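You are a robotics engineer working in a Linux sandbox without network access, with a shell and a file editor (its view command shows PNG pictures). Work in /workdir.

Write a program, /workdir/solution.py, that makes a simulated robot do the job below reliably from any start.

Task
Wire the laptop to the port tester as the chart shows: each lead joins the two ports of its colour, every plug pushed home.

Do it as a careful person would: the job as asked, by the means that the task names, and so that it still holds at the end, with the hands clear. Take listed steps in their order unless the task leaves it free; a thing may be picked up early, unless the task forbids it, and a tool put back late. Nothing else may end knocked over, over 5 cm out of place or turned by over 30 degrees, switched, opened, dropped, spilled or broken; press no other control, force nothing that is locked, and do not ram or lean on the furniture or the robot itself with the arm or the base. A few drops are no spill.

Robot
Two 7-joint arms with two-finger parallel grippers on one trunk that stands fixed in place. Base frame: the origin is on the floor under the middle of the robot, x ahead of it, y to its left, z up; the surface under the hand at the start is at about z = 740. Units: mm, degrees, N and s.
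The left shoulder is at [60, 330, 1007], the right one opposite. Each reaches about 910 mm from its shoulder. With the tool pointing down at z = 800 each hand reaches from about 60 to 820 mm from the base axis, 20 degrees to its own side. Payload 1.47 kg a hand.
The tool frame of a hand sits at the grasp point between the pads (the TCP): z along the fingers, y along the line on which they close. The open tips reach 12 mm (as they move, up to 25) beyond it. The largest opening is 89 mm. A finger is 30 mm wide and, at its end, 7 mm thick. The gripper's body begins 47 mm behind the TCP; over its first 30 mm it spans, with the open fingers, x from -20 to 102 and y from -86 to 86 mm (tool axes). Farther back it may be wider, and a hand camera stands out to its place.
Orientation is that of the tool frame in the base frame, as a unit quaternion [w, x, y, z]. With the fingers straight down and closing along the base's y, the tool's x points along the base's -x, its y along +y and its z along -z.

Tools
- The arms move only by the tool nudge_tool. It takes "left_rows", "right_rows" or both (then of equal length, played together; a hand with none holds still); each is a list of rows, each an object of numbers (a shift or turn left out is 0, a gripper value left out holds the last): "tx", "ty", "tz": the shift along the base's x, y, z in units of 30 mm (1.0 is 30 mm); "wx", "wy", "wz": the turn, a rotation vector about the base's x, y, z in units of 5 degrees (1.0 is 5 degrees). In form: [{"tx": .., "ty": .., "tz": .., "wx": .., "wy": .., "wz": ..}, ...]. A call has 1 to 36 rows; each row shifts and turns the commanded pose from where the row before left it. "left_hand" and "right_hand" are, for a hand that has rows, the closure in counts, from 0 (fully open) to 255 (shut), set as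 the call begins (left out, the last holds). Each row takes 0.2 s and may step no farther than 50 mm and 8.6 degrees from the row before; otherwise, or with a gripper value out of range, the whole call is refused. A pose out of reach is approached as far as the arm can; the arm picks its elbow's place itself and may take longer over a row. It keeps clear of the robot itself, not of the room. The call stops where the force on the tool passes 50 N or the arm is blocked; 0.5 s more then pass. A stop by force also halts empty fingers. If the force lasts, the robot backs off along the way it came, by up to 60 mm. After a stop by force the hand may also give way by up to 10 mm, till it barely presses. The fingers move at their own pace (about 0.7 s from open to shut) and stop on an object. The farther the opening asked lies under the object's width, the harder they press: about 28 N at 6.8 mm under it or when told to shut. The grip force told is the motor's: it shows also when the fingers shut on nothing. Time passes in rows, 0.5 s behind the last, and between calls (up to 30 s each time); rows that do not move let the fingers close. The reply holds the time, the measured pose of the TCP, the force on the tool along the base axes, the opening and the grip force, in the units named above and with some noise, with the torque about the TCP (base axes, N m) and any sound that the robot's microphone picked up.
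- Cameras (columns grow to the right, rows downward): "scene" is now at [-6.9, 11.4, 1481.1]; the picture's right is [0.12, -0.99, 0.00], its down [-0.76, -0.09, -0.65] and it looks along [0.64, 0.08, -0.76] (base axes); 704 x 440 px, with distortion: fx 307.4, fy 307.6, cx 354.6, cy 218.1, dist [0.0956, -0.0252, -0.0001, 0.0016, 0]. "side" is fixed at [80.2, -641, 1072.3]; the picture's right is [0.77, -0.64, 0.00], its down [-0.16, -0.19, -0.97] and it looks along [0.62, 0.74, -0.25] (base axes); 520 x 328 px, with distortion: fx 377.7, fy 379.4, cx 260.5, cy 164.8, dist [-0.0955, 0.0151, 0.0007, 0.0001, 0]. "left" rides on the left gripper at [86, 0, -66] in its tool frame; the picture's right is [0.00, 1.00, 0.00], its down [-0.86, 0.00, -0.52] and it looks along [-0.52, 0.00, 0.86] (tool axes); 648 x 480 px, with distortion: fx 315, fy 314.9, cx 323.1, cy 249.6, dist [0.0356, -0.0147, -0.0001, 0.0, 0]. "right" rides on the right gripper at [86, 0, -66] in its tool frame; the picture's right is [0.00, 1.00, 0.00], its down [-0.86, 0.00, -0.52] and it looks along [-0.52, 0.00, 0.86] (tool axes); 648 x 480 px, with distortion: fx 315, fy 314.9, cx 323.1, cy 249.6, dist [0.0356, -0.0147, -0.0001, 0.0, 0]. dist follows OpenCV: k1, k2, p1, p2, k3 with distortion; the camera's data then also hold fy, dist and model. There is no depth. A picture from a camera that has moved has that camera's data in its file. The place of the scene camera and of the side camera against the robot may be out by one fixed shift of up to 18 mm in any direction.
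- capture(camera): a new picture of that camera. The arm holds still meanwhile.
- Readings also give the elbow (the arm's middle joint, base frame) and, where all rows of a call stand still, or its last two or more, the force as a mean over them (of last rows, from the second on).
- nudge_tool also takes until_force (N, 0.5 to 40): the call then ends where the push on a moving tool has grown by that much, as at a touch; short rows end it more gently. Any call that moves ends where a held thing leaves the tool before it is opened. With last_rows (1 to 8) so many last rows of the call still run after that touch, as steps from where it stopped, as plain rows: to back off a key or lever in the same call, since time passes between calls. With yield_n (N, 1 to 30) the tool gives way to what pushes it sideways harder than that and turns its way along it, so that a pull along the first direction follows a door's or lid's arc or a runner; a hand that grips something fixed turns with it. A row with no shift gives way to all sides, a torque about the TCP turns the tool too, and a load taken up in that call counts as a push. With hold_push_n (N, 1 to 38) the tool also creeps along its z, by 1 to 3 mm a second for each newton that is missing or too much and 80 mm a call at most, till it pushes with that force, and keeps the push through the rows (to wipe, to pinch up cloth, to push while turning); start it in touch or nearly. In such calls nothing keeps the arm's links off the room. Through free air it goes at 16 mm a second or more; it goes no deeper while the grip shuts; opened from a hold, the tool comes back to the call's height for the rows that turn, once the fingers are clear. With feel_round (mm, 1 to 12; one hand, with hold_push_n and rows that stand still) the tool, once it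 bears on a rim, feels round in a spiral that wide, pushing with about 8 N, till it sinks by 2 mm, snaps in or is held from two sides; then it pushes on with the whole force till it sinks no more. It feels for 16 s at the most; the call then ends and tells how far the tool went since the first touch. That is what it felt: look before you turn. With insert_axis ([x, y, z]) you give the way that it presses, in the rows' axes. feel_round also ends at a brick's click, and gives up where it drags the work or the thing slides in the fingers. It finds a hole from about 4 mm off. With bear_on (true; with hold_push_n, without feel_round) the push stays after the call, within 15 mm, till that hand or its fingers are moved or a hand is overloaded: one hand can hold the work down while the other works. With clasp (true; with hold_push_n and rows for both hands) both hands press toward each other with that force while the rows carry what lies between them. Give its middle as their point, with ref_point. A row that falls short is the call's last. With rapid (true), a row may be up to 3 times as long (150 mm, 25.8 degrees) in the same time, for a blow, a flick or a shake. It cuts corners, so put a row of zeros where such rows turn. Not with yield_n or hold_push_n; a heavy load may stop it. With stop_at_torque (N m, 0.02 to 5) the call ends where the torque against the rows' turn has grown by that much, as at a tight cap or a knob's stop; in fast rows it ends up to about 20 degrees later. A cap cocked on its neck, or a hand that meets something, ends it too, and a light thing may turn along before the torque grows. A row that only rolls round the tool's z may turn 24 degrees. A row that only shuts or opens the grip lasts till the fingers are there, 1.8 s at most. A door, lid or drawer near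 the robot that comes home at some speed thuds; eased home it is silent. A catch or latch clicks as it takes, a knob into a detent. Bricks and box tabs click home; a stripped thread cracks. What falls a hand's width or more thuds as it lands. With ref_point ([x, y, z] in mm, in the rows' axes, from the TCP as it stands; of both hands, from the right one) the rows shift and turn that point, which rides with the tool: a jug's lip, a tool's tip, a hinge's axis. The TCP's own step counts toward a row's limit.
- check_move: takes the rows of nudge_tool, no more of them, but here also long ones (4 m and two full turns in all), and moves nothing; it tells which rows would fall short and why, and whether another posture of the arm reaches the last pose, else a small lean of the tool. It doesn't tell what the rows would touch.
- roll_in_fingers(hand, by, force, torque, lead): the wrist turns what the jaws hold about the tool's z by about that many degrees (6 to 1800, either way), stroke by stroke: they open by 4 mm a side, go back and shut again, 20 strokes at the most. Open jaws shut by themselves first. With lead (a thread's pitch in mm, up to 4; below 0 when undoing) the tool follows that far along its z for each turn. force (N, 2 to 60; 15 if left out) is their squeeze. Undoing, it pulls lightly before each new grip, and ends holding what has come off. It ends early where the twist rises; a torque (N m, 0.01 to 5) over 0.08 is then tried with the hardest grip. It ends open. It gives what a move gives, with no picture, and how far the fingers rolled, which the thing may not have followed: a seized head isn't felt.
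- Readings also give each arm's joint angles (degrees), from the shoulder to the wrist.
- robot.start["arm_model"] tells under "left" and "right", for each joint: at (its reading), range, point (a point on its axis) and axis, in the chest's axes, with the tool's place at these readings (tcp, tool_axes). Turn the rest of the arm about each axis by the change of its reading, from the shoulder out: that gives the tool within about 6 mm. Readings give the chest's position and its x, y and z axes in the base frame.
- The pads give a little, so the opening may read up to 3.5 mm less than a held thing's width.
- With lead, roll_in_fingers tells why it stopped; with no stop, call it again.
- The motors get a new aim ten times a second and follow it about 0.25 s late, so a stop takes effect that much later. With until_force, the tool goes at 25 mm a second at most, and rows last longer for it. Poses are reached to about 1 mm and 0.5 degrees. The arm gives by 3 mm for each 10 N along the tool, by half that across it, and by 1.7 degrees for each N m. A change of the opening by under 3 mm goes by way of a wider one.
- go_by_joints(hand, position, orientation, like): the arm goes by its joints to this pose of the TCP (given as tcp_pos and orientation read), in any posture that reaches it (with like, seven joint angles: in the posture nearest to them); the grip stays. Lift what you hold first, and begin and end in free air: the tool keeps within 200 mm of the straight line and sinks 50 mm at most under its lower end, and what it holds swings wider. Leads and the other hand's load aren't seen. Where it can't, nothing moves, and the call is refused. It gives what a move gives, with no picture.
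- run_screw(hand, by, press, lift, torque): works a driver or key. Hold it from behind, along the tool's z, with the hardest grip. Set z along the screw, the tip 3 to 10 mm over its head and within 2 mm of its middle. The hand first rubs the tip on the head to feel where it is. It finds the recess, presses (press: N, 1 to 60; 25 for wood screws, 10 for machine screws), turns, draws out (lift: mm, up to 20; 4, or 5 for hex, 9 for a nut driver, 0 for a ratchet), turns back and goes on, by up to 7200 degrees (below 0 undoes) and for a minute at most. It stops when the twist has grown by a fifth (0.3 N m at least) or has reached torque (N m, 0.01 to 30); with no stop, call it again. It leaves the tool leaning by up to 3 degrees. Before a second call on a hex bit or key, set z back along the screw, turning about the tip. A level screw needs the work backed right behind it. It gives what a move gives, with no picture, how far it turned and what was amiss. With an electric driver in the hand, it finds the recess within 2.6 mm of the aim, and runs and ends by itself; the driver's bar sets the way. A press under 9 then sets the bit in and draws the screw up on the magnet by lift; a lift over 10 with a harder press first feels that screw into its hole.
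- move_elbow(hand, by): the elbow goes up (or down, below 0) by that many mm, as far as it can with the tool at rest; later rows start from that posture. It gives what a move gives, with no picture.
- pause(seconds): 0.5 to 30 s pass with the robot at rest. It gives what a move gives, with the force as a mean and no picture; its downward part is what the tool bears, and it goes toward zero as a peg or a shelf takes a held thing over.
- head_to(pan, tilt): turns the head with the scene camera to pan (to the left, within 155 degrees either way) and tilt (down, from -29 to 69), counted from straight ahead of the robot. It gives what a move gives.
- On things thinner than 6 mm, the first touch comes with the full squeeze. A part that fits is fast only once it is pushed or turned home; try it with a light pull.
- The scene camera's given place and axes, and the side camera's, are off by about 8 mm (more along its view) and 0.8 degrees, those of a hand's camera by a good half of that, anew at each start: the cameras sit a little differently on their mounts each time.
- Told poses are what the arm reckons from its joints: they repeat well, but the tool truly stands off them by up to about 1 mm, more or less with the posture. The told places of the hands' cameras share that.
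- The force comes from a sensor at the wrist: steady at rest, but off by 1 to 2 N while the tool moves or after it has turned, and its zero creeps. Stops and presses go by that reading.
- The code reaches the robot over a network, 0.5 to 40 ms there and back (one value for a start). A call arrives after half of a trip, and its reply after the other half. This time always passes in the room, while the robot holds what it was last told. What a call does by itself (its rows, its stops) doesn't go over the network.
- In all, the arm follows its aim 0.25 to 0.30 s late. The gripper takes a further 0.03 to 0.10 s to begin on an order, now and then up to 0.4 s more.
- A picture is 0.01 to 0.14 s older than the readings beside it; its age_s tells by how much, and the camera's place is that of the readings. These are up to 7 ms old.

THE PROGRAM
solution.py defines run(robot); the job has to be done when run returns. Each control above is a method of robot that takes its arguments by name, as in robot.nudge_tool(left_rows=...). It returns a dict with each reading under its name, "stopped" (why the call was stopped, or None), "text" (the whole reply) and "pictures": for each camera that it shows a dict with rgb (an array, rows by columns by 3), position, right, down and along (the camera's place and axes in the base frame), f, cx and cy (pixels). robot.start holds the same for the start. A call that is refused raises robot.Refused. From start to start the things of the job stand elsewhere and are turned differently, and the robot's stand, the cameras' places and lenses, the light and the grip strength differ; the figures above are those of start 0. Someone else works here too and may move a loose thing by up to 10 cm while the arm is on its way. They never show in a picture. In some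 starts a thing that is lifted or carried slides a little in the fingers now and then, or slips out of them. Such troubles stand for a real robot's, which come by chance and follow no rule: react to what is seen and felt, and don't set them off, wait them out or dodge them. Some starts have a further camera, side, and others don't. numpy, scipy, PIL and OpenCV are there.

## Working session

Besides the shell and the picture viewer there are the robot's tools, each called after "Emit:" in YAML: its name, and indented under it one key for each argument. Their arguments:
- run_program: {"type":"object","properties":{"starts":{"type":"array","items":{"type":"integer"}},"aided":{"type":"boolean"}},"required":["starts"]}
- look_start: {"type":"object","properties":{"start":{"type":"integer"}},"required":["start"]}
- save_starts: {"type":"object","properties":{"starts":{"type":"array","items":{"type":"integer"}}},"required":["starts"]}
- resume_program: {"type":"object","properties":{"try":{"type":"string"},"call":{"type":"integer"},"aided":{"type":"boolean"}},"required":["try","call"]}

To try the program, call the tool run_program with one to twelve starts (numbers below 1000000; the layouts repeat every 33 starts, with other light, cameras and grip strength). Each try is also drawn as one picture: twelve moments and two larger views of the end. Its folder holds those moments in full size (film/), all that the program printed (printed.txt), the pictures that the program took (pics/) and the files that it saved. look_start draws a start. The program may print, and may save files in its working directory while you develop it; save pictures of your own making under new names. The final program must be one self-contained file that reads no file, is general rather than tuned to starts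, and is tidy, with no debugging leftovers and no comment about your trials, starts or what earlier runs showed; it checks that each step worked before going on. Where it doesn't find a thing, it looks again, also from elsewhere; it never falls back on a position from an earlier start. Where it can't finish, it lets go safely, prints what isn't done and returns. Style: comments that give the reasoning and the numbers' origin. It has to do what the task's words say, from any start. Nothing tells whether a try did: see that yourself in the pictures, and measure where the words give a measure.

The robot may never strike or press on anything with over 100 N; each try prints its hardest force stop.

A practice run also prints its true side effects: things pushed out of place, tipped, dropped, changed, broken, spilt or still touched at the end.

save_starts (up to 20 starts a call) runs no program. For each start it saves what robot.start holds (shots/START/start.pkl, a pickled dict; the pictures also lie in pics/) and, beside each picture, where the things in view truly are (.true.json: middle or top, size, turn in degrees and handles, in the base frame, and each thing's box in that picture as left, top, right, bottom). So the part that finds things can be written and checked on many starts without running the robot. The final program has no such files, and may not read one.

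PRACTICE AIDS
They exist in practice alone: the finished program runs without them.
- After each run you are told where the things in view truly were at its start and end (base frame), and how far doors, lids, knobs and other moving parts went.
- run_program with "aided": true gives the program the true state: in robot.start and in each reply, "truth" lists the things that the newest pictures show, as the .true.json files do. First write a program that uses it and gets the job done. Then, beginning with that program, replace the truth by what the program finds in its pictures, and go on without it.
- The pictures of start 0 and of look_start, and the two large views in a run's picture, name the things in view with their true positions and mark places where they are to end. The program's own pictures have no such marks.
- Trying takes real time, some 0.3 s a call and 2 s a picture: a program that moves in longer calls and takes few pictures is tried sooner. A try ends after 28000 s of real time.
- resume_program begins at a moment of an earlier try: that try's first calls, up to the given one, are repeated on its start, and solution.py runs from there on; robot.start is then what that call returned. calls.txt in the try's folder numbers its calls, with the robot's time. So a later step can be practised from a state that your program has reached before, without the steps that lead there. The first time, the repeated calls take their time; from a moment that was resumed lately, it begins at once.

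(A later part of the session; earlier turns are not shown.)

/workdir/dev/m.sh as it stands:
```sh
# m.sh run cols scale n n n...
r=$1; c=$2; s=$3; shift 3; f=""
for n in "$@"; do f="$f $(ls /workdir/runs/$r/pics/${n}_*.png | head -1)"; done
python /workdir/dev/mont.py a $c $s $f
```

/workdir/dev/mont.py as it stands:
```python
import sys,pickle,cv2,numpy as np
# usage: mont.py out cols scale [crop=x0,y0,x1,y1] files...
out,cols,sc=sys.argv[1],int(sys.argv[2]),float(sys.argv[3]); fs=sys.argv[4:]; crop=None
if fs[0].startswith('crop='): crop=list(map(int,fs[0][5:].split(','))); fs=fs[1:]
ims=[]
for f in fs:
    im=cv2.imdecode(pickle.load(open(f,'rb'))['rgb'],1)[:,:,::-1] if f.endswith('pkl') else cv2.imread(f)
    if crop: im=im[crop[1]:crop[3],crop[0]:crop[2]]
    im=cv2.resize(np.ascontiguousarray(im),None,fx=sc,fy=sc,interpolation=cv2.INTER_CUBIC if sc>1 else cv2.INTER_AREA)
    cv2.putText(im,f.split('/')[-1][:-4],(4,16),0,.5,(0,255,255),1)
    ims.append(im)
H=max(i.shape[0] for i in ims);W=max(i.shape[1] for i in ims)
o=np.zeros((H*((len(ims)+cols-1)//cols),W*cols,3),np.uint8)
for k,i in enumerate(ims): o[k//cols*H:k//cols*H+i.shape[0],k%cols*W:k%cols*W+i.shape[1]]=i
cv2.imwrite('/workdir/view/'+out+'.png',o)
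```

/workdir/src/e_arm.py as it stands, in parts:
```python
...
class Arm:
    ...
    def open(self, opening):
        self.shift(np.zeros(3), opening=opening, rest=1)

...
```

```bash
cd /workdir && ls runs/038_start165/pics | grep png | tr '\n' ' '; echo; ls runs/038_start161/pics | grep png | tr '\n' ' '; echo; ls runs/038_start170/pics | grep png | tr '\n' ' '; echo; sed -n 88,125p runs/038_start165/calls.txt | tr '\n' ';'; echo; sed -n 262,345p runs/038_start165/calls.txt | tr '\n' ';'; echo; sed -n 195,225p runs/038_start161/calls.txt | tr '\n' ';'; echo;  sed -n 330,465p runs/038_start170/calls.txt | tr '\n' ';'
```

```text
000_left.png 000_right.png 000_scene.png 000_side.png 005_left.png 007_right.png 011_left.png 013_left.png 016_left.png 018_left.png 021_left.png 023_left.png 031_right.png 034_right.png 036_right.png 039_right.png 041_right.png 043_right.png 052_left.png 053_right.png 056_left.png 057_right.png 061_left.png 064_left.png 077_left.png 087_left.png 088_right.png 092_right.png 094_right.png 096_right.png 098_right.png 108_left.png 109_right.png 112_left.png 113_right.png 117_right.png 119_right.png 121_right.png 123_right.png 129_right.png 139_left.png 140_right.png 143_left.png 145_left.png 157_left.png 167_left.png 168_right.png 171_right.png 173_right.png 180_right.png 190_left.png 191_right.png 195_left.png 197_left.png 207_left.png 217_left.png 218_right.png 221_right.png 223_right.png 230_right.png 238_left.png 239_right.png 243_left.png 245_left.png 256_left.png 266_left.png 267_right.png 270_right.png 272_right.png 274_right.png 276_right.png 285_left.png 286_right.png 288_left.png 289_right.png 292_right.png 294_right.png 299_left.png 300_right.png 303_left.png 304_right.png 307_right.png 309_right.png 317_left.png 318_right.png 321_left.png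 322_right.png 324_left.png 325_right.png 327_left.png 328_right.png 330_left.png 331_right.png 333_left.png 334_right.png 346_left.png 355_left.png 357_left.png 360_right.png 362_left.png 363_right.png 366_right.png 369_right.png 375_right.png 377_right.png 385_left.png 386_right.png 390_right.png 392_right.png 401_right.png 410_left.png 411_right.png 414_left.png 416_left.png 422_left.png 431_left.png 432_right.png 435_right.png 437_right.png 448_right.png 457_left.png 458_right.png 461_right.png 463_right.png 470_right.png 479_left.png 480_right.png 483_left.png 485_left.png 496_left.png 498_left.png 506_left.png 507_right.png 510_left.png 512_left.png 519_left.png 527_left.png 529_left.png 532_right.png 
000_left.png 000_right.png 000_scene.png 000_side.png 004_left.png 007_right.png 011_left.png 013_left.png 016_left.png 018_left.png 021_left.png 023_left.png 031_right.png 034_right.png 036_right.png 039_right.png 041_right.png 043_right.png 052_left.png 053_right.png 056_left.png 057_right.png 061_left.png 063_left.png 077_left.png 087_left.png 088_right.png 092_right.png 094_right.png 102_right.png 104_right.png 113_left.png 115_right.png 118_left.png 120_left.png 133_left.png 143_left.png 144_right.png 148_right.png 150_right.png 157_right.png 167_left.png 168_right.png 172_right.png 174_right.png 185_right.png 194_left.png 195_right.png 199_right.png 201_right.png 212_left.png 213_right.png 215_left.png 216_right.png 220_right.png 222_right.png 228_right.png 238_left.png 239_right.png 242_left.png 244_left.png 256_left.png 264_left.png 265_right.png 269_right.png 271_right.png 277_right.png 286_left.png 287_right.png 290_right.png 292_right.png 303_right.png 311_left.png 312_right.png 316_left.png 318_left.png 324_left.png 332_left.png 333_right.png 337_right.png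 339_right.png 350_right.png 359_left.png 360_right.png 363_right.png 365_right.png 372_right.png 381_left.png 382_right.png 385_left.png 388_left.png 398_left.png 399_right.png 402_right.png 404_right.png 415_right.png 423_left.png 424_right.png 427_right.png 429_right.png 440_left.png 441_right.png 444_left.png 446_left.png 454_left.png 456_left.png 464_left.png 466_left.png 469_right.png 
000_left.png 000_right.png 000_scene.png 000_side.png 004_left.png 006_right.png 010_left.png 012_left.png 015_left.png 017_left.png 020_left.png 022_left.png 030_right.png 033_right.png 035_right.png 038_right.png 040_right.png 042_right.png 051_left.png 052_right.png 055_left.png 056_right.png 060_left.png 062_left.png 076_left.png 086_left.png 087_right.png 091_left.png 093_left.png 101_left.png 110_left.png 111_right.png 115_left.png 117_left.png 130_left.png 132_left.png 141_left.png 142_right.png 145_right.png 147_right.png 154_right.png 163_left.png 164_right.png 168_left.png 170_left.png 181_left.png 191_left.png 192_right.png 196_right.png 198_right.png 204_right.png 214_left.png 215_right.png 219_left.png 221_left.png 232_left.png 242_left.png 243_right.png 246_right.png 248_right.png 255_right.png 265_left.png 266_right.png 269_right.png 271_right.png 282_right.png 292_left.png 293_right.png 296_left.png 298_left.png 303_left.png 313_left.png 314_right.png 317_right.png 319_right.png 330_right.png 338_left.png 339_right.png 343_right.png 345_right.png 351_right.png 361_left.png 362_right.png 365_left.png 367_left.png 372_left.png 373_right.png 375_left.png 376_right.png 379_right.png 382_right.png 392_left.png 393_right.png 396_left.png 398_left.png 409_left.png 418_left.png 419_right.png 422_left.png 424_left.png 434_left.png 435_right.png 438_right.png 440_right.png 450_left.png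 451_right.png 454_right.png 456_right.png 458_right.png 460_right.png 469_left.png 470_right.png 472_left.png 473_right.png 476_right.png 478_right.png 487_left.png 488_right.png 492_right.png 494_right.png 500_right.png 510_left.png 512_left.png 516_right.png 
88 176.8 s nudge_tool;89 176.9 s capture;90 178.2 s capture;91 184.8 s nudge_tool;92 187.8 s nudge_tool;93 187.8 s capture;94 189.4 s nudge_tool;95 189.4 s capture;96 191.6 s nudge_tool;97 191.7 s capture;98 193.3 s nudge_tool;99 193.3 s capture;100 195.8 s nudge_tool;101 199.0 s nudge_tool;102 200.6 s nudge_tool;103 208.0 s nudge_tool;104 208.0 s capture;105 209.1 s nudge_tool;106 211.5 s nudge_tool;107 214.5 s nudge_tool;108 215.5 s nudge_tool;109 216.7 s nudge_tool;110 218.1 s nudge_tool;111 223.9 s nudge_tool;112 224.0 s capture;113 225.0 s capture;114 229.8 s nudge_tool;115 232.2 s nudge_tool;116 232.2 s capture;117 233.8 s nudge_tool;118 233.9 s capture;119 236.4 s nudge_tool;120 239.8 s nudge_tool;121 240.6 s nudge_tool;122 242.0 s nudge_tool;123 249.8 s nudge_tool;124 250.8 s nudge_tool;125 256.8 s nudge_tool;
262 520.1 s capture;263 525.1 s nudge_tool;264 528.9 s nudge_tool;265 528.9 s capture;266 530.5 s nudge_tool;267 530.6 s capture;268 532.9 s nudge_tool;269 534.0 s nudge_tool;270 534.8 s nudge_tool;271 536.0 s nudge_tool;272 537.6 s nudge_tool;273 539.0 s nudge_tool;274 542.0 s nudge_tool;275 542.1 s capture;276 542.9 s capture;277 547.5 s nudge_tool;278 547.5 s capture;279 548.5 s capture;280 552.7 s nudge_tool;281 552.8 s capture;282 553.5 s capture;283 559.5 s nudge_tool;284 559.5 s capture;285 560.5 s capture;286 564.2 s nudge_tool;287 564.2 s capture;288 565.0 s capture;289 569.7 s nudge_tool;290 569.8 s capture;291 570.8 s capture;292 575.8 s nudge_tool;293 581.8 s nudge_tool;294 583.0 s nudge_tool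;295 585.4 s nudge_tool;296 586.8 s nudge_tool;297 590.8 s nudge_tool;298 597.7 s nudge_tool;299 602.1 s nudge_tool;300 607.1 s nudge_tool;301 608.9 s nudge_tool;302 608.9 s capture;303 610.0 s nudge_tool;304 612.1 s nudge_tool;305 615.1 s nudge_tool;306 615.9 s nudge_tool;307 617.1 s nudge_tool;308 618.6 s nudge_tool;309 620.2 s nudge_tool;310 620.3 s capture;311 621.9 s nudge_tool;312 621.9 s capture;313 627.0 s nudge_tool;314 632.1 s nudge_tool;315 632.2 s capture;316 638.2 s nudge_tool;317 638.3 s capture;318 638.9 s capture;319 642.6 s nudge_tool;320 646.4 s nudge_tool;321 646.4 s capture;322 648.2 s nudge_tool;323 648.2 s capture;324 650.6 s nudge_tool;325 653.3 s nudge_tool;326 654.1 s nudge_tool;327 655.5 s nudge_tool;328 659.9 s nudge_tool;329 660.0 s capture;330 661.2 s nudge_tool;331 661.3 s capture;332 662.4 s nudge_tool;333 664.5 s nudge_tool;334 667.1 s nudge_tool;335 667.9 s nudge_tool;336 669.5 s nudge_tool;337 670.9 s nudge_tool;338 676.7 s nudge_tool;339 676.8 s capture;340 677.2 s capture;341 680.8 s nudge_tool;342 683.0 s nudge_tool;343 683.1 s capture;344 684.7 s nudge_tool;345 684.7 s capture;
195 389.1 s nudge_tool;196 389.9 s nudge_tool;197 391.1 s nudge_tool;198 392.4 s nudge_tool;199 398.2 s nudge_tool;200 398.2 s capture;201 398.8 s capture;202 402.8 s nudge_tool;203 404.8 s nudge_tool;204 404.9 s capture;205 406.4 s nudge_tool;206 406.5 s capture;207 408.6 s nudge_tool;208 411.4 s nudge_tool;209 412.2 s nudge_tool;210 413.6 s nudge_tool;211 421.5 s nudge_tool;212 422.4 s nudge_tool;213 428.4 s nudge_tool;214 433.2 s nudge_tool;215 435.0 s nudge_tool;216 435.0 s capture;217 436.0 s nudge_tool;218 438.3 s nudge_tool;219 441.1 s nudge_tool;220 441.9 s nudge_tool;221 443.1 s nudge_tool;222 444.6 s nudge_tool;223 450.4 s nudge_tool;224 450.5 s capture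;225 450.9 s capture;
330 644.0 s capture;331 644.3 s capture;332 647.4 s nudge_tool;333 649.5 s nudge_tool;334 649.5 s capture;335 651.1 s nudge_tool;336 651.1 s capture;337 653.4 s nudge_tool;338 656.2 s nudge_tool;339 656.9 s nudge_tool;340 658.4 s nudge_tool;341 662.3 s nudge_tool;342 664.0 s nudge_tool;343 665.2 s nudge_tool;344 666.7 s nudge_tool;345 669.7 s nudge_tool;346 669.7 s capture;347 669.9 s capture;348 673.1 s nudge_tool;349 676.7 s nudge_tool;350 676.7 s capture;351 678.2 s nudge_tool;352 678.2 s capture;353 680.5 s nudge_tool;354 683.4 s nudge_tool;355 684.1 s nudge_tool;356 685.4 s nudge_tool;357 693.2 s nudge_tool;358 695.0 s nudge_tool;359 700.9 s nudge_tool;360 705.6 s nudge_tool;361 707.0 s nudge_tool;362 707.0 s capture;363 708.0 s nudge_tool;364 710.4 s nudge_tool;365 713.0 s nudge_tool;366 713.7 s nudge_tool;367 714.9 s nudge_tool;368 716.2 s nudge_tool;369 722.0 s nudge_tool;370 722.0 s capture;371 722.5 s capture;372 725.6 s nudge_tool;373 728.5 s nudge_tool;374 728.5 s capture;375 730.1 s nudge_tool;376 730.1 s capture;377 732.4 s nudge_tool;378 735.3 s nudge_tool;379 736.0 s nudge_tool;380 737.4 s nudge_tool;381 742.0 s nudge_tool;382 743.8 s nudge_tool;383 744.9 s nudge_tool;384 746.4 s nudge_tool;385 749.8 s nudge_tool;386 749.8 s capture;387 750.2 s capture;388 752.9 s nudge_tool;389 756.4 s nudge_tool;390 756.5 s capture;391 758.0 s nudge_tool;392 758.0 s capture;393 760.1 s nudge_tool;394 761.8 s nudge_tool;395 763.1 s nudge_tool;396 768.2 s nudge_tool;397 769.9 s nudge_tool;398 771.3 s nudge_tool;399 772.8 s nudge_tool;400 776.1 s nudge_tool;401 776.2 s capture;402 776.7 s capture;403 780.1 s nudge_tool;404 783.3 s nudge_tool;405 783.3 s capture;406 784.8 s nudge_tool;407 784.9 s capture;408 787.1 s nudge_tool;409 787.1 s capture;410 788.7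 s nudge_tool;411 788.7 s capture;412 791.1 s nudge_tool;413 794.2 s nudge_tool;414 795.8 s nudge_tool;415 797.3 s nudge_tool;416 798.8 s nudge_tool;417 800.2 s nudge_tool;418 804.7 s nudge_tool;419 804.7 s capture;420 805.2 s capture;421 809.1 s nudge_tool;422 809.1 s capture;423 809.7 s capture;424 813.1 s nudge_tool;425 816.4 s nudge_tool;426 816.5 s capture;427 818.0 s nudge_tool;428 818.0 s capture;429 820.1 s nudge_tool;430 821.8 s nudge_tool;431 823.1 s nudge_tool;432 827.9 s nudge_tool;433 829.6 s nudge_tool;434 830.9 s nudge_tool;435 832.5 s nudge_tool;436 835.8 s nudge_tool;437 835.8 s capture;438 836.4 s capture;439 839.4 s nudge_tool;440 842.4 s nudge_tool;441 842.4 s capture;442 843.9 s nudge_tool;443 843.9 s capture;444 846.4 s nudge_tool;445 849.4 s nudge_tool;446 850.2 s nudge_tool;447 851.6 s nudge_tool;448 857.9 s nudge_tool;449 857.9 s capture;450 858.9 s nudge_tool;451 861.3 s nudge_tool;452 862.3 s nudge_tool;453 868.9 s nudge_tool;454 869.7 s nudge_tool;455 870.8 s nudge_tool;456 872.3 s nudge_tool;457 877.6 s nudge_tool;458 882.8 s nudge_tool;459 882.8 s capture;460 884.3 s nudge_tool;461 884.3 s capture;462 889.3 s nudge_tool;463 894.4 s nudge_tool;464 894.4 s capture;465 899.7 s nudge_tool;
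```

```bash
cd /workdir && grep -n "^def \|^class \|^    def " solution.py | sed -n 1,200p
```

```text
63:def port_y(row, colour):
67:def turn(axis, degrees):
71:def toward(heading):
76:def heading_of(vector):
80:def wrap(degrees):
84:def tool_axes(heading, lean=0.0, tilt=0.0):
89:def corners(box):
93:def sample(image, uv):
98:def peak(values, index):
110:class View:
113:    def __init__(self, picture, tcp, opening, mount, cast):
128:    def remount(self, mount):
133:    def _mask_fingers(self, opening):
141:    def project(self, points):
152:    def fill(self, mask, points, value):
156:    def shows(self, uv, mask=None):
161:    def likeness(self, colour):
187:def colour_cast(view, y_middle):
214:class Rig:
215:    def __init__(self, x, y, z, heading):
220:    def at(self, points):
223:    def local(self, points):
226:    def port(self, row, colour):
230:def search_rig(view, xs, ys, headings):
246:def patch_axes(rig, patch):
252:def rig_as_seen(view, rig):
272:def measure_patches(view, rig):
300:def calibrate(views, rig):
309:    def misfit(state):
331:class Plug:
334:    def __init__(self, colour, pose, quality=0.0):
342:    def at(self, points):
345:    def along(self, distances):
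349:    def tip(self):
352:    def outline(self):
366:class Plan:
369:    def __init__(self, x_range, y_range):
373:    def pixels(self, view, z):
376:    def read(self, layer, points):
381:def flatten(image, pixels):
385:def disc(diameter):
389:def shown_above(kind):
395:def plug_template(kind, heading, reach=36):
409:def spot_lumps(view, colour, plan, floor, usable):
428:def match_plug(view, colour, place, usable):
440:def trace_outline(view, plug, reach):
477:def fit_plug(views, plug, freedom, reaches=(7.0, 4.0, 2.5)):
485:    def misfit(state):
490:    def cost(state):
504:def locate_plug(views, colour, lump, usable):
522:def rims(kind):
529:    def rim(x, inner, up):
536:def steps_at(view, kind, points):
549:def plug_in_port(views, plug):
568:def plug_in_hand(views, held):
600:class Arm:
603:    def __init__(self, body, name):
612:    def read(self, what):
616:    def place(self):
620:    def axes(self):
624:    def opening(self):
628:    def holding(self):
632:    def lean(self):
636:    def tilt(self):
640:    def heading(self):
643:    def wound(self, heading, place, wrist=0.0):
652:    def slack(self, place, lean=0.0, heading=0.0):
660:    def within(self, place, margin=10.0, lean=0.0):
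665:    def bearable(self, heading, place, limit=150.0):
670:    def reaches(self, tips, heading, margin, limit):
675:    def wrist_limit(self, place):
684:    def route(self, stops, step=40.0, ramp=2):
699:    def go(self, *stops, step=40.0, ramp=2, **options):
702:    def shift(self, by, step=40.0, **options):
708:    def open(self, opening):
711:    def shut(self):
714:    def unwind(self, place, heading):
727:    def look(self):
732:class Body:
735:    def __init__(self, robot):
741:    def listen(self, reply):
748:    def play(self, routes, opening=None, rest=0, **options):
781:def row_between(a, b):
798:def seated(rig, row, colour):
804:def anchor_of(rig, home, colour):
812:def hold_on(plug, table, cost=0.0, grip=GRIP):
818:def raise_hold(views, hold):
832:def plug_boxes(rig, home, length=33):
838:def solid_boxes(rig, home):
842:def hand_fits(rig, home, place, heading, opening, gap=3.0):
854:def share(mask, size):
859:class Table(Plan):
862:    def __init__(self, rig, home, x_range, y_range):
872:    def add(self, view):
885:    def unmasked(self, view, colour="white"):
898:    def _lumps(self, view, colour, usable):
903:    def spot_plugs(self, view, colour):
914:    def locate_plugs(self, views, colour):
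920:    def _keep(self, view, plug, least):
926:    def _crowding(self, view, plug, grip):
936:    def lead(self, colour):
944:    def room(self, colour):
951:    def crossings(self):
964:    def among_loops(self, places, colours=None):
971:    def plug_holds(self, colour):
985:    def cable_holds(self, colour):
1008:    def root(self, colour):
1036:class Setback(Exception):
1040:def rolls(colour):
1045:def neighbours(colour, finished):
1051:def spans(lead, colour):
1057:def release(hold):
1062:def sits_well(held):
1070:class Job:
1076:    def __init__(self, robot):
1089:    def park(self, arm):
1095:    def make_room(self, arm):
1098:    def find_rig(self):
1114:    def measure_rig(self, arm, rig):
1136:    def get_ready(self):
1151:    def rows(self, colour):
1160:    def next_row(self, colour):
1163:    def loose(self, colour):
1166:    def beside(self, colour):
1169:    def lean_for(self, arm, row, colour):
1177:    def looper(self, colour):
1186:    def takers(self, row, colour):
1196:    def survey(self, lookouts):
1216:    def fits(self, arm, hold, gap=3.0):
1222:    def order_costs(self):
1238:    def dearer(self, holds):
1251:    def options(self, colour, order):
1280:    def choose(self):
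1288:    def look_twice(self, arm, hold):
1301:    def close_look(self, arm, hold):
1323:    def grasp(self, arm, hold, lean=0.0):
1360:    def carry(self, arm, *stops, **options):
1367:    def let_go(self, arm, wider):
1376:    def give_up(self, arm):
1383:    def rest_spot(self, arm, hold, root, reach, on_side):
1418:    def set_down(self, arm, hold, root):
1448:    def lay_spot(self, arm, colour):
1471:    def hang_spot(self, arm, hold):
1486:    def lay_out(self, arm, row, hold):
1507:    def plugged(self, arm, row, colour):
1513:    def way_in(self, arm, row, colour):
1520:    def bring(self, arm, row, colour):
1538:    def check_grip(self, arm):
1553:    def press(self, arm):
1564:    def enter(self, arm, goal, tip):
1584:    def insert(self, arm, row, colour):
1604:    def leave_home(self, arm, row, colour):
1611:    def grasp_in_port(self, arm, row, colour):
1616:    def unplug(self, arm, row, colour):
1626:    def attempt(self, arm, hold):
1654:    def inspect(self):
1667:    def to_push(self):
1671:    def push_home(self, row, colour):
1686:    def work(self):
1716:    def finish(self):
1730:def run(robot):
```

```bash
cd /workdir && sed -n 1320,1447p solution.py && sed -n 1626,1737p solution.py
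```

```text
                break
        return hold

    def grasp(self, arm, hold, lean=0.0):
        """Take hold from above, with 4 mm to spare a side and the hand leaning so much against the plug."""
        plug, table = hold.plug, arm.rig.origin[2]
        width, height = (plug.kind.width, plug.kind.height) if plug else (4.0, 6.0)
        heading = arm.wound(hold.heading, hold.place)
        lean = np.clip(lean + (plug.rise if plug and abs(plug.rise) > 7 else 0.0), -35, 20)
        while abs(lean) > 2 and arm.slack(hold.place - FINGER_REACH * tool_axes(heading, lean)[:, 2], lean, heading) < 3:
            lean *= 0.8
        lowest = table + FINGER_HALF * abs(np.sin(np.radians(lean)))  # a leaning finger lands on its corner
        goal = np.r_[hold.place[:2], max(hold.place[2], lowest)] - FINGER_REACH * tool_axes(heading, lean)[:, 2]
        over = arm.within(np.r_[goal[:2], max(table + OVER_LOOPS - 10, goal[2] + 40)], 2, lean if hold.port else 0.0)
        # Where finished leads run over the plug, the fingers come down shut and then part them.
        opening, parting = max(width, 6) + 8, hold.port == "tester" and self.beside(hold.colour)
        if not arm.go((over, heading, lean), (goal + (height + 3) * UP, heading, lean),
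                      opening=0 if parting else opening, step=30):
            raise Setback("the hand doesn't get there")
        if parting:
            arm.open(opening)
        # The last bit goes by feel: where the thing lies on the table, right down to it and a hair back.
        free = arm.shift(-(height + 3 + 4 * (hold.place[2] < lowest + 1.5)) * UP, step=1.5, until_force=3)
        early = arm.place[2] - goal[2]
        if not free:
            arm.shift((arm.place[2] + (0.7 if early < 1.5 else 1.5) - arm.aim[2]) * UP)
        if early > height - 4:
            raise Setback("a finger has landed on something")
        arm.shut()
        if plug and arm.opening > width + 1.5 and early < 1.5:  # a cable beside it is caught too: grip above that
            arm.open(width + 8)
            arm.shift(4 * UP)
            arm.shut()
        if not 0.6 * min(width, height) < arm.opening < width + 2 or arm.read("grip_force") < 8:
            raise Setback("the fingers don't hold what they should")
        arm.width, arm.held = arm.opening, None
        if plug and abs(arm.opening - width) < 1.1:  # else it is on its side
            middle = (plug.middle - arm.place) @ arm.axes @ FLIP * (1, 0, 1)
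            arm.held = Plug(plug.colour, (*middle, 0, plug.rise - lean, 0))

    def carry(self, arm, *stops, **options):
        done = arm.go(*stops, **options)
        if not arm.holding:
            raise Setback("lost on the way")
        if not done:
            raise Setback("stopped on the way")

    def let_go(self, arm, wider):
        """Open by so much and rise straight out from between the leads."""
        arm.open(arm.opening + wider)
        arm.width = arm.held = None
        if abs(arm.tilt) > 10:  # the plug lies on the lower finger, which is drawn out from under it
            arm.shift(-60 * arm.aim_axes[:, 2])
        above = np.r_[arm.aim[:2], max(arm.aim[2], self.rig.origin[2] + OVER_LOOPS + 15)]
        arm.go((arm.within(above, 3, arm.lean * toward(arm.heading)[0]), arm.heading, arm.lean))

    def give_up(self, arm):
        """Let go after a setback. What is still in the fingers is first lowered till it touches."""
        if arm.holding:
            arm.shift((self.rig.origin[2] + FINGER_REACH - arm.aim[2]) * UP, step=5, until_force=3)
        self.let_go(arm, 10.0)
        arm.open(60.0)  # so that no bend of a cable stays wedged between them

    def rest_spot(self, arm, hold, root, reach, on_side):
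        """A free place and a heading for what the arm holds, within reach of root, from where it can go in next."""
        colour, table = hold.colour, self.table
        # How far the lead goes on beyond the fingers.
        tail = 30.0 if hold.plug else 80.0 if self.loose(colour) else np.clip(290 - reach, 60, 150)
        places = table.places[::8, ::8].reshape(-1, 1, 3)
        bends = np.arange(-75.0, 76.0, 15.0)
        headings = arm.wound(heading_of(places - root) + bends, places)
        ends = places + (tail - 20) * toward(headings)
        # Room for the fingers and for the plug, away from the table's edge, from the ports and from the loops.
        room = table.room(colour)
        cost = 3 * np.maximum(30 - table.read(room, places), 0) + 3 * np.maximum(45 - table.read(room, ends), 0)
        cost += np.maximum(70 - np.minimum(table.read(table.inward, places), table.read(table.inward, ends)), 0) ** 1.3
        cost += 2 * np.maximum(self.rig.local(ends)[..., 0] + 50, 0)
        cost += 60 * (table.among_loops(places - 25 * toward(headings)) | table.among_loops(ends))
        # A short move with little bending and a nearly straight cable, which then doesn't spring back.
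        spare = reach - 8 - 0.25 * abs(bends) - np.linalg.norm(places - root, axis=2)
        cost += 0.1 * abs(np.linalg.norm((places - arm.aim)[..., :2], axis=2) - 60) + 0.1 * abs(bends)
        cost += 0.05 * abs(headings - arm.heading) + 0.3 * np.maximum(spare, 0)
        cost += 1000 * (spare < 0) * (not self.loose(colour))
        # To be rolled over, a plug lies along the table's edge: the hand then tilts out over that edge.
        cost += 0.7 * on_side * abs(abs(wrap(headings)) - 90)
        # Not where this lead has lain badly before.
        cost += sum(15 * (np.linalg.norm(ends - miss.place, axis=2) < 80)
                    for miss in self.misses if miss.colour == colour and miss.plug)
        # In reach of this arm, and of one that can plug it in.
        takers = self.takers(self.next_row(colour), colour)
        cost += 1000 * ~arm.reaches(places, headings, 15, 150)
        cost += 30 * ~np.any([a.reaches(ends, headings, 10, 150) for a in takers], 0)
        cost += 3 * np.maximum(40 - np.max([a.slack(ends + FINGER_REACH * UP) for a in takers], 0), 0)
        for i, j in zip(*np.unravel_index(np.argsort(cost, axis=None)[:300], cost.shape)):
            if hand_fits(self.rig, self.home, places[i, 0], headings[i, j], arm.width + release(hold)):
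                return places[i, 0], headings[i, j]
        raise Setback("there is no room to set it down")

    def set_down(self, arm, hold, root):
        """Lay what can't go in as it is held where it can be picked up better. root: where its cable comes from."""
        anchor = anchor_of(self.rig, self.home, hold.colour)
        if anchor is None:
            reach = np.linalg.norm((arm.aim - root)[:2])
        else:
            reach = CABLE - 5 if hold.plug else np.linalg.norm(hold.place - anchor)
        on_side = bool(hold.plug) and arm.width < hold.plug.kind.width - 1.1
        spot, heading = self.rest_spot(arm, hold, root, reach, on_side)
        goal = spot + (FINGER_REACH + 2) * UP
        stops = []
        for part, turned in ((0.1, 0.0), (0.5, 0.5), (1.0, 1.0)):
            place = np.r_[(arm.aim + part * (goal - arm.aim))[:2], self.table.z + OVER_LOOPS]
            if anchor is not None:  # keep the cable slack; it runs 22 mm under the TCP
                out = place - 22 * UP - anchor
                out[2] = min(out[2], 0.65 * (reach - 18))
                out[:2] *= min(1.0, np.sqrt((reach - 18) ** 2 - out[2] ** 2) / np.linalg.norm(out[:2]))
                place = anchor + 22 * UP + out
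            stops.append((arm.within(place), arm.heading + turned * (heading - arm.heading)))
        lean, tilt = np.clip(-arm.held.rise, -25, 25) if arm.held else 0.0, 0.0
        if on_side:
            tilt = -np.copysign(ROLL_OVER, wrap(heading))
            stops.append((*stops[-1], 0.0, tilt))
            goal = spot + 20 * UP - FINGER_REACH * tool_axes(heading, 0.0, tilt)[:, 2]  # the knuckles hang 16 mm lower
        self.carry(arm, *stops, (goal + 12 * UP, heading, lean, tilt), step=20)
        arm.shift(-12 * UP, step=2, until_force=3)
        self.let_go(arm, release(hold))

    # ---- Laying a lead out, so that its second plug comes to lie well ----

    def attempt(self, arm, hold):
        """Take a lead by that hold and plug it in, or else set it down better. True if it went in."""
        colour = hold.colour
        self.make_room(arm)
        if hold.port:
            self.unplug(arm, hold.port, colour)
        row, root = self.next_row(colour), self.table.root(colour)
        takes = arm in self.takers(row, colour)
        if not hold.port:
            hold = self.close_look(arm, hold)
            self.grasp(arm, hold, max(self.lean_for(arm, row, colour), 0) if takes and hold.plug else 0.0)
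        try:
            if takes and sits_well(arm.held):
                if self.loose(colour):
                    root = self.lay_out(arm, row, hold)
                else:
                    self.twisted[colour] = arm is not self.looper(colour)
                self.bring(arm, row, colour)
                self.insert(arm, row, colour)
                return True
        except Setback:
            if not arm.holding:
                raise
        self.set_down(arm, hold, root)
        return False

    # ---- Checking ----

    def inspect(self):
        """Look at all ports from three places. A plug that is gone is loose again, one that stands out doubtful."""
        views, self.body.popped = [], False
        for y in (95, 10, -75):
            place = self.rig.at((35, y, 180))
            arm = max(self.arms, key=lambda a: min(a.slack(place), 30) - 0.01 * np.linalg.norm(a.aim - place))
            self.make_room(arm)
            arm.go((arm.within(place), arm.bearable(arm.side * 5.0, place, 165)), opening=80, rest=1)
            views.append(arm.look())
        outs = {port: plug_in_port(views, seated(self.rig, *port)) for port in self.home}
        self.home -= {port for port, out in outs.items() if out is None}
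        self.doubtful = {port: outs[port] for port in self.home if outs[port] or port in self.doubtful}

    def to_push(self):
        """The doubtful ports. Three pushes are enough: each visit among the loops can pull another plug."""
        return [port for port in self.doubtful if self.pushed.count(port) < 3]

    def push_home(self, row, colour):
        """Grip a doubtful plug where it is and push it till it snaps or won't go farther."""
        self.pushed.append((row, colour))
        arm = max(self.arms, key=lambda a: a.slack(self.rig.port(row, colour)))
        self.make_room(arm)
        try:
            self.grasp_in_port(arm, row, colour)
            self.press(arm)
            self.leave_home(arm, row, colour)
        except Setback:
            if arm.opening < 5:  # the fingers have met no more than a cable, so it lies under its port
                self.home.remove((row, colour))
                del self.doubtful[row, colour]
            self.let_go(arm, 7.0)

    def work(self):
        """Look, choose and act, till an inspection finds every plug home or nothing is left to try."""
        lookouts = 2
        for _ in range(ROUNDS):
            if self.to_push() or self.body.popped or not any(map(self.next_row, KINDS)):
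                self.inspect()
                ports = self.to_push()
                for port in ports:
                    self.push_home(*port)
                if not any(map(self.next_row, KINDS)):
                    if not ports:
                        return
                    continue
            self.survey(lookouts)
            arm, hold = self.choose()
            if hold is None or hold.port:  # before giving up or undoing anything, look from all sides
                if lookouts < len(LOOKOUTS):
                    self.survey(len(LOOKOUTS))
                    arm, hold = self.choose()
                if hold is None:
                    break
            try:
                done, lookouts = self.attempt(arm, hold), 1
            except Setback:
                done, lookouts = False, 2
                self.give_up(arm)
            # Drawing a plug always counts as a miss, so that it isn't done without end.
            self.misses = [miss for miss in self.misses + [hold] if miss.port or not (done and miss.colour == hold.colour)]
        self.inspect()

    def finish(self):
        """Clear the hands and say what isn't done."""
        for arm in self.arms:
            try:
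                if arm.width is not None:
                    self.give_up(arm)
                self.park(arm)
            except self.body.robot.Refused as refusal:
                print(f"The {arm.name} hand can't be cleared: {refusal}")
        undone = [f"the {colour} plug {'may not be right home' if (row, colour) in self.home else 'is not'} in the {row}"
                  for colour in KINDS for row in ROWS if (row, colour) not in self.home or (row, colour) in self.doubtful]
        print("Not done: " + "; ".join(undone) if undone else "All seven leads are wired, every plug home.")


def run(robot):
    job = Job(robot)
    try:
        job.get_ready()
        job.work()
    except Exception as trouble:  # whatever it is, the hands still have to let go and get clear
        print("Stopped:", trouble)
    job.finish()
```

```bash
cd /workdir && sh dev/m.sh 038_start165 4 0.6 088 094 098 109 113 119 267 276 286 294 300 309 318 322 331 334 && cp view/a.png view/r165.png && sh dev/m.sh 038_start161 3 0.7 195 199 201 213 216 222 && cp view/a.png view/r161.png && sh dev/m.sh 038_start170 4 0.6 361 367 372 376 382 393 424 435 440 451 456 460 470 473 478 488 && cp view/a.png view/r170.png
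```

```text
(no output)
```

View /workdir/view/r165.png

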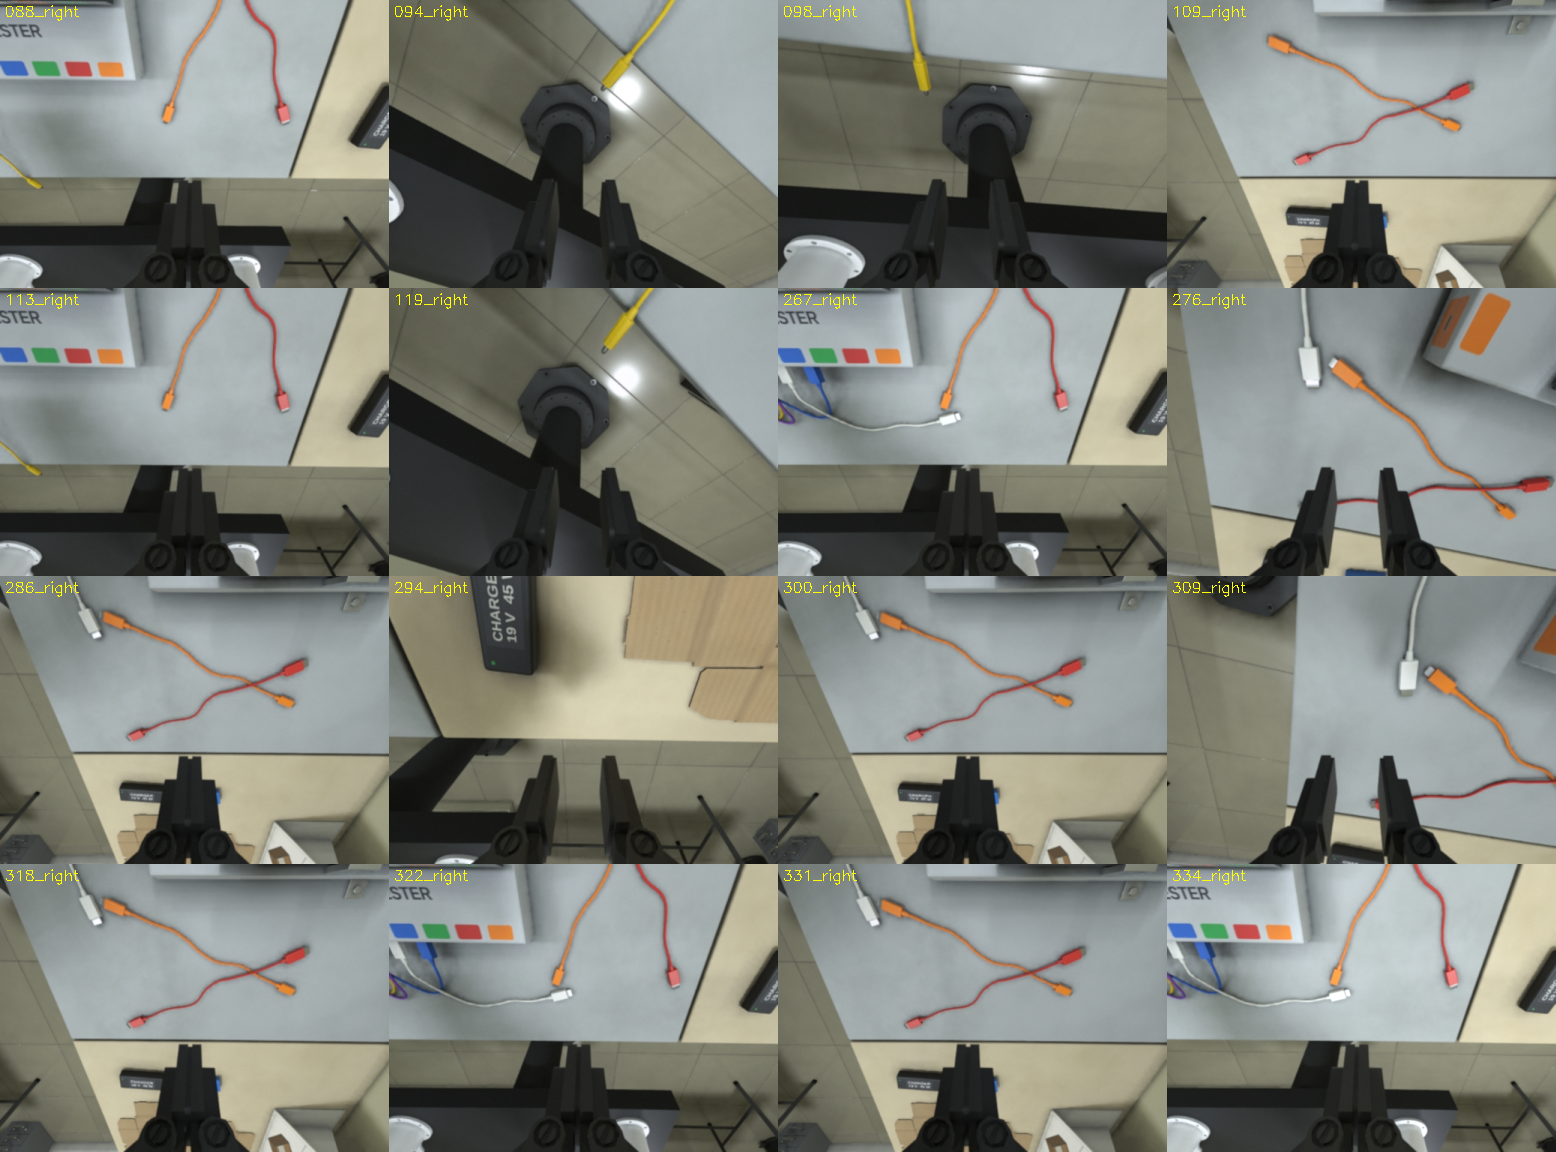

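View /workdir/view/r161.png

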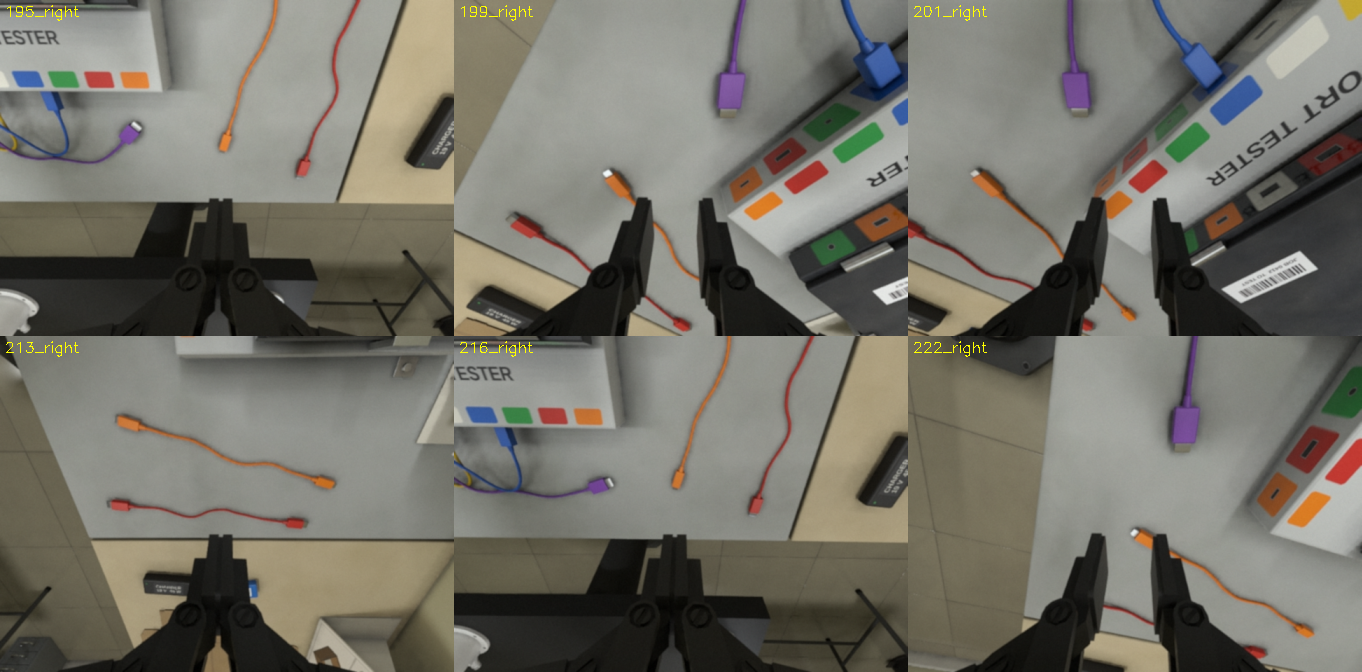

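View /workdir/view/r170.png

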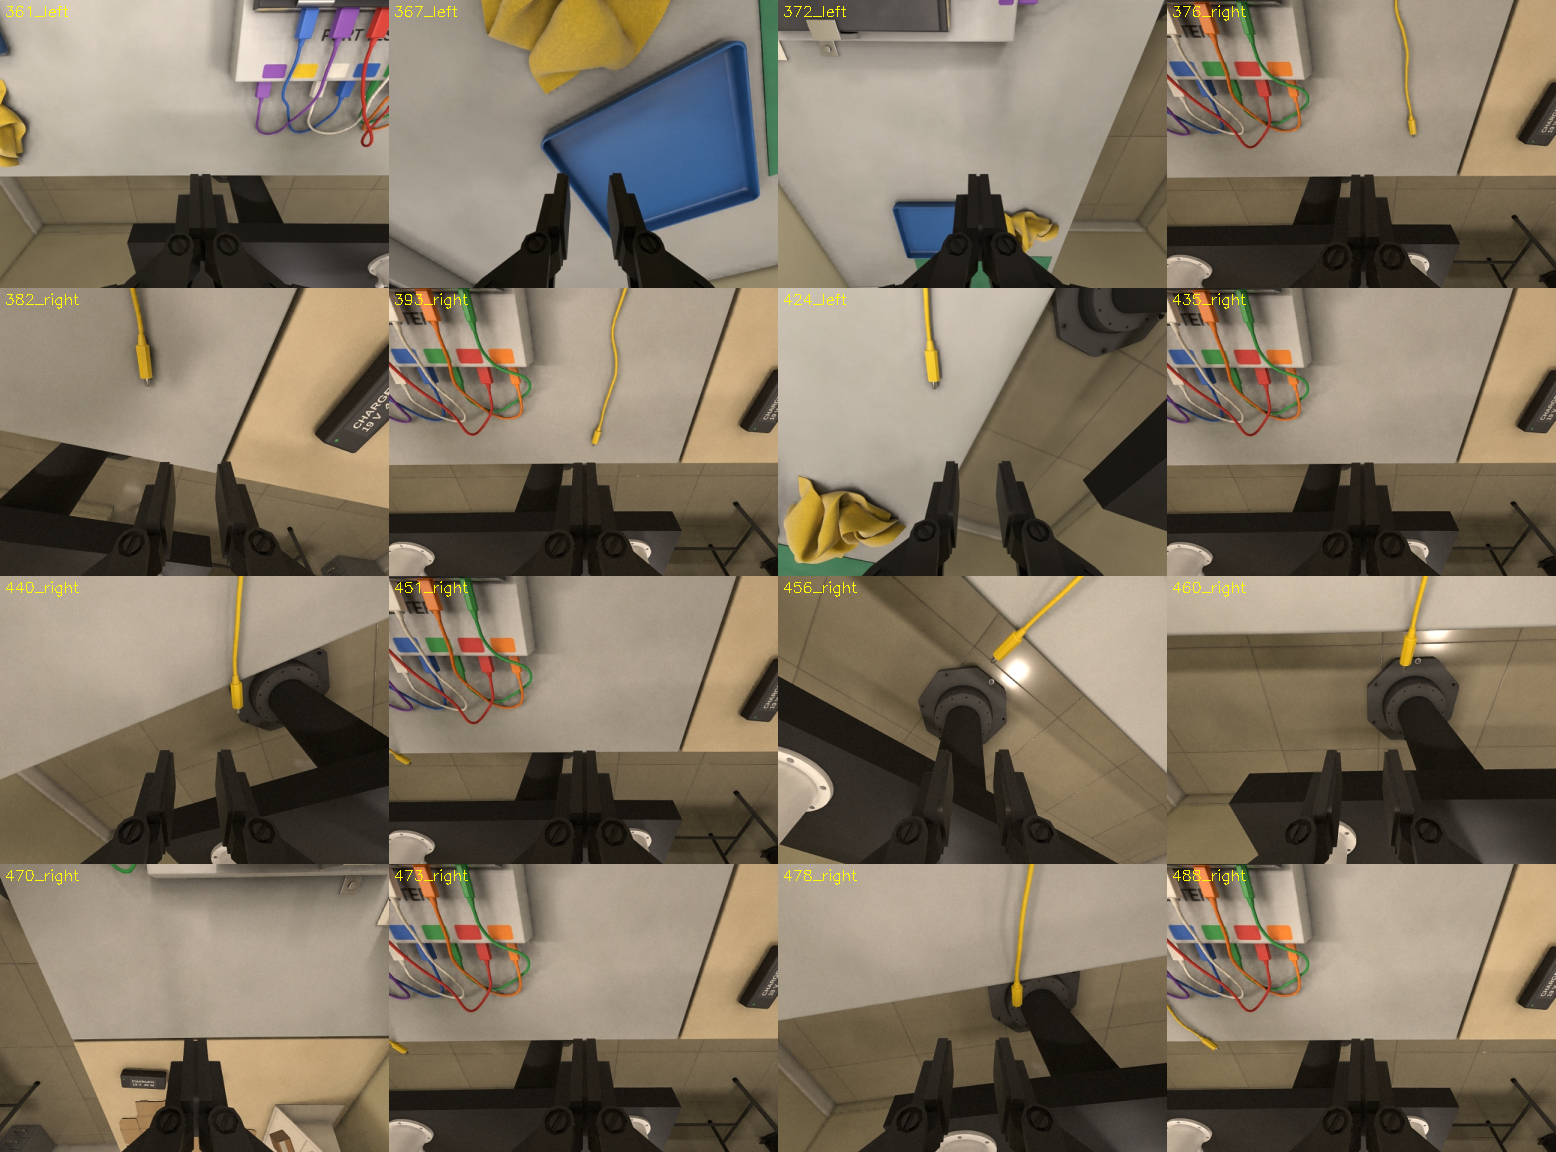

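```bash
cd /workdir && python - <<'E'
import glob,os
def show(run,a,b):
    pics=sorted(os.path.basename(p)[:-4] for p in glob.glob(f'runs/{run}/pics/*.png') if not os.path.basename(p).startswith('000'))
    L=[l.split() for l in open(f'runs/{run}/calls.txt')]
    k=0;on=False;t0=0;out=[]
    for l in L:
        t=float(l[1]);s=f'{l[0]}:{t-t0:.1f}s';t0=t
        if l[3]=='capture':
            n=int(pics[k][:3]);s='['+pics[k]+']';k+=1
            on=a<=n<=b
        if on: out.append(s+' '.join(l[4:]))
    print(run,' '.join(out));print()
show('038_start161',199,239)
show('038_start165',92,123)
show('038_start165',270,322)
show('038_start170',418,500)
show('038_start162',341,440)
E
sh dev/m.sh 038_start162 3 0.7 343 359 376 393 410 426
```

```text
038_start161 [199_right] 165:1.6s [201_right] 167:2.1s 168:2.9s 169:0.7s 170:1.4s 171:2.3s 172:1.2s 173:0.8s 174:1.3s 175:3.2s [212_left] [213_right] 178:4.7s [215_left] [216_right] 181:4.9s 182:4.0s [220_right] 184:1.6s [222_right] 186:2.1s 187:3.0s 188:0.8s 189:1.4s 190:4.2s [228_right] 192:1.0s 193:1.5s 194:0.8s 195:5.7s 196:0.8s 197:1.2s 198:1.3s 199:5.8s [238_left] [239_right] 202:4.0s 203:2.0s

038_start165 [092_right] 73:1.6s [094_right] 75:2.2s [096_right] 77:1.7s [098_right] 79:2.3s 80:3.2s 81:1.4s 82:1.2s 83:1.6s 84:1.4s 85:3.6s [108_left] [109_right] 88:5.2s [112_left] [113_right] 91:6.6s 92:3.0s [117_right] 94:1.6s [119_right] 96:2.2s [121_right] 98:1.6s [123_right] 100:2.5s 101:3.2s 102:1.6s 103:7.4s

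038_start165 [270_right] 231:1.6s [272_right] 233:1.4s [274_right] 235:1.6s [276_right] 237:2.1s 238:1.8s 239:0.8s 240:1.2s 241:1.7s 242:1.2s 243:3.1s [285_left] [286_right] 246:5.1s [288_left] [289_right] 249:4.4s 250:3.0s [292_right] 252:1.6s [294_right] 254:1.7s 255:1.0s 256:1.2s 257:3.6s [299_left] [300_right] 260:4.7s [303_left] [304_right] 263:5.0s 264:3.8s [307_right] 266:1.6s [309_right] 268:2.3s 269:1.1s 270:0.8s 271:1.2s 272:1.6s 273:1.4s 274:3.0s [317_left] [318_right] 277:4.6s [321_left] [322_right] 280:4.2s

038_start170 [418_left] [419_right] 372:3.1s 373:2.9s [422_left] 375:1.6s [424_left] 377:2.3s 378:2.9s 379:0.7s 380:1.4s 381:4.6s 382:1.8s 383:1.1s 384:1.5s 385:3.4s [434_left] [435_right] 388:2.7s 389:3.5s [438_right] 391:1.5s [440_right] 393:2.1s 394:1.7s 395:1.3s 396:5.1s 397:1.7s 398:1.4s 399:1.5s 400:3.3s [450_left] [451_right] 403:3.4s 404:3.2s [454_right] 406:1.5s [456_right] 408:2.2s [458_right] 410:1.6s [460_right] 412:2.4s 413:3.1s 414:1.6s 415:1.5s 416:1.5s 417:1.4s 418:4.5s [469_left] [470_right] 421:3.9s [472_left] [473_right] 424:3.4s 425:3.3s [476_right] 427:1.5s [478_right] 429:2.1s 430:1.7s 431:1.3s 432:4.8s 433:1.7s 434:1.3s 435:1.6s 436:3.3s [487_left] [488_right] 439:3.0s 440:3.0s [492_right] 442:1.5s [494_right] 444:2.5s 445:3.0s 446:0.8s 447:1.4s 448:6.3s [500_right] 450:1.0s 451:2.4s 452:1.0s 453:6.6s 454:0.8s 455:1.1s 456:1.5s 457:5.3s 458:5.2s

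038_start162 [341_left] 296:1.6s [343_left] 298:2.9s 299:2.9s 300:0.8s 301:1.5s 302:4.9s 303:1.7s 304:1.2s 305:1.5s 306:2.6s [353_left] [354_right] 309:2.9s 310:2.0s [357_left] 312:1.6s [359_left] 314:2.5s 315:2.8s 316:0.7s 317:1.4s 318:3.6s 319:1.8s 320:1.2s 321:1.5s 322:2.6s [370_left] [371_right] 325:2.7s 326:2.2s [374_left] 328:1.5s [376_left] 330:2.4s 331:2.9s 332:0.8s 333:1.8s 334:3.6s 335:1.8s 336:1.2s 337:1.5s 338:2.6s [387_left] [388_right] 341:2.9s 342:2.2s [391_left] 344:1.6s [393_left] 346:2.3s 347:2.7s 348:0.8s 349:1.4s 350:4.2s 351:1.8s 352:1.1s 353:1.6s 354:3.2s [403_left] [404_right] 357:3.2s 358:3.5s [408_left] 360:1.6s [410_left] 362:2.4s 363:2.8s 364:0.7s 365:1.4s 366:3.9s 367:1.8s 368:1.2s 369:1.5s 370:3.0s [420_left] [421_right] 373:3.4s 374:2.4s [424_left] 376:1.6s [426_left] 378:2.1s 379:3.1s 380:0.7s 381:1.4s 382:3.9s 383:1.8s 384:1.1s 385:1.6s 386:2.6s [437_left] [438_right] 389:3.0s 390:2.1s
```

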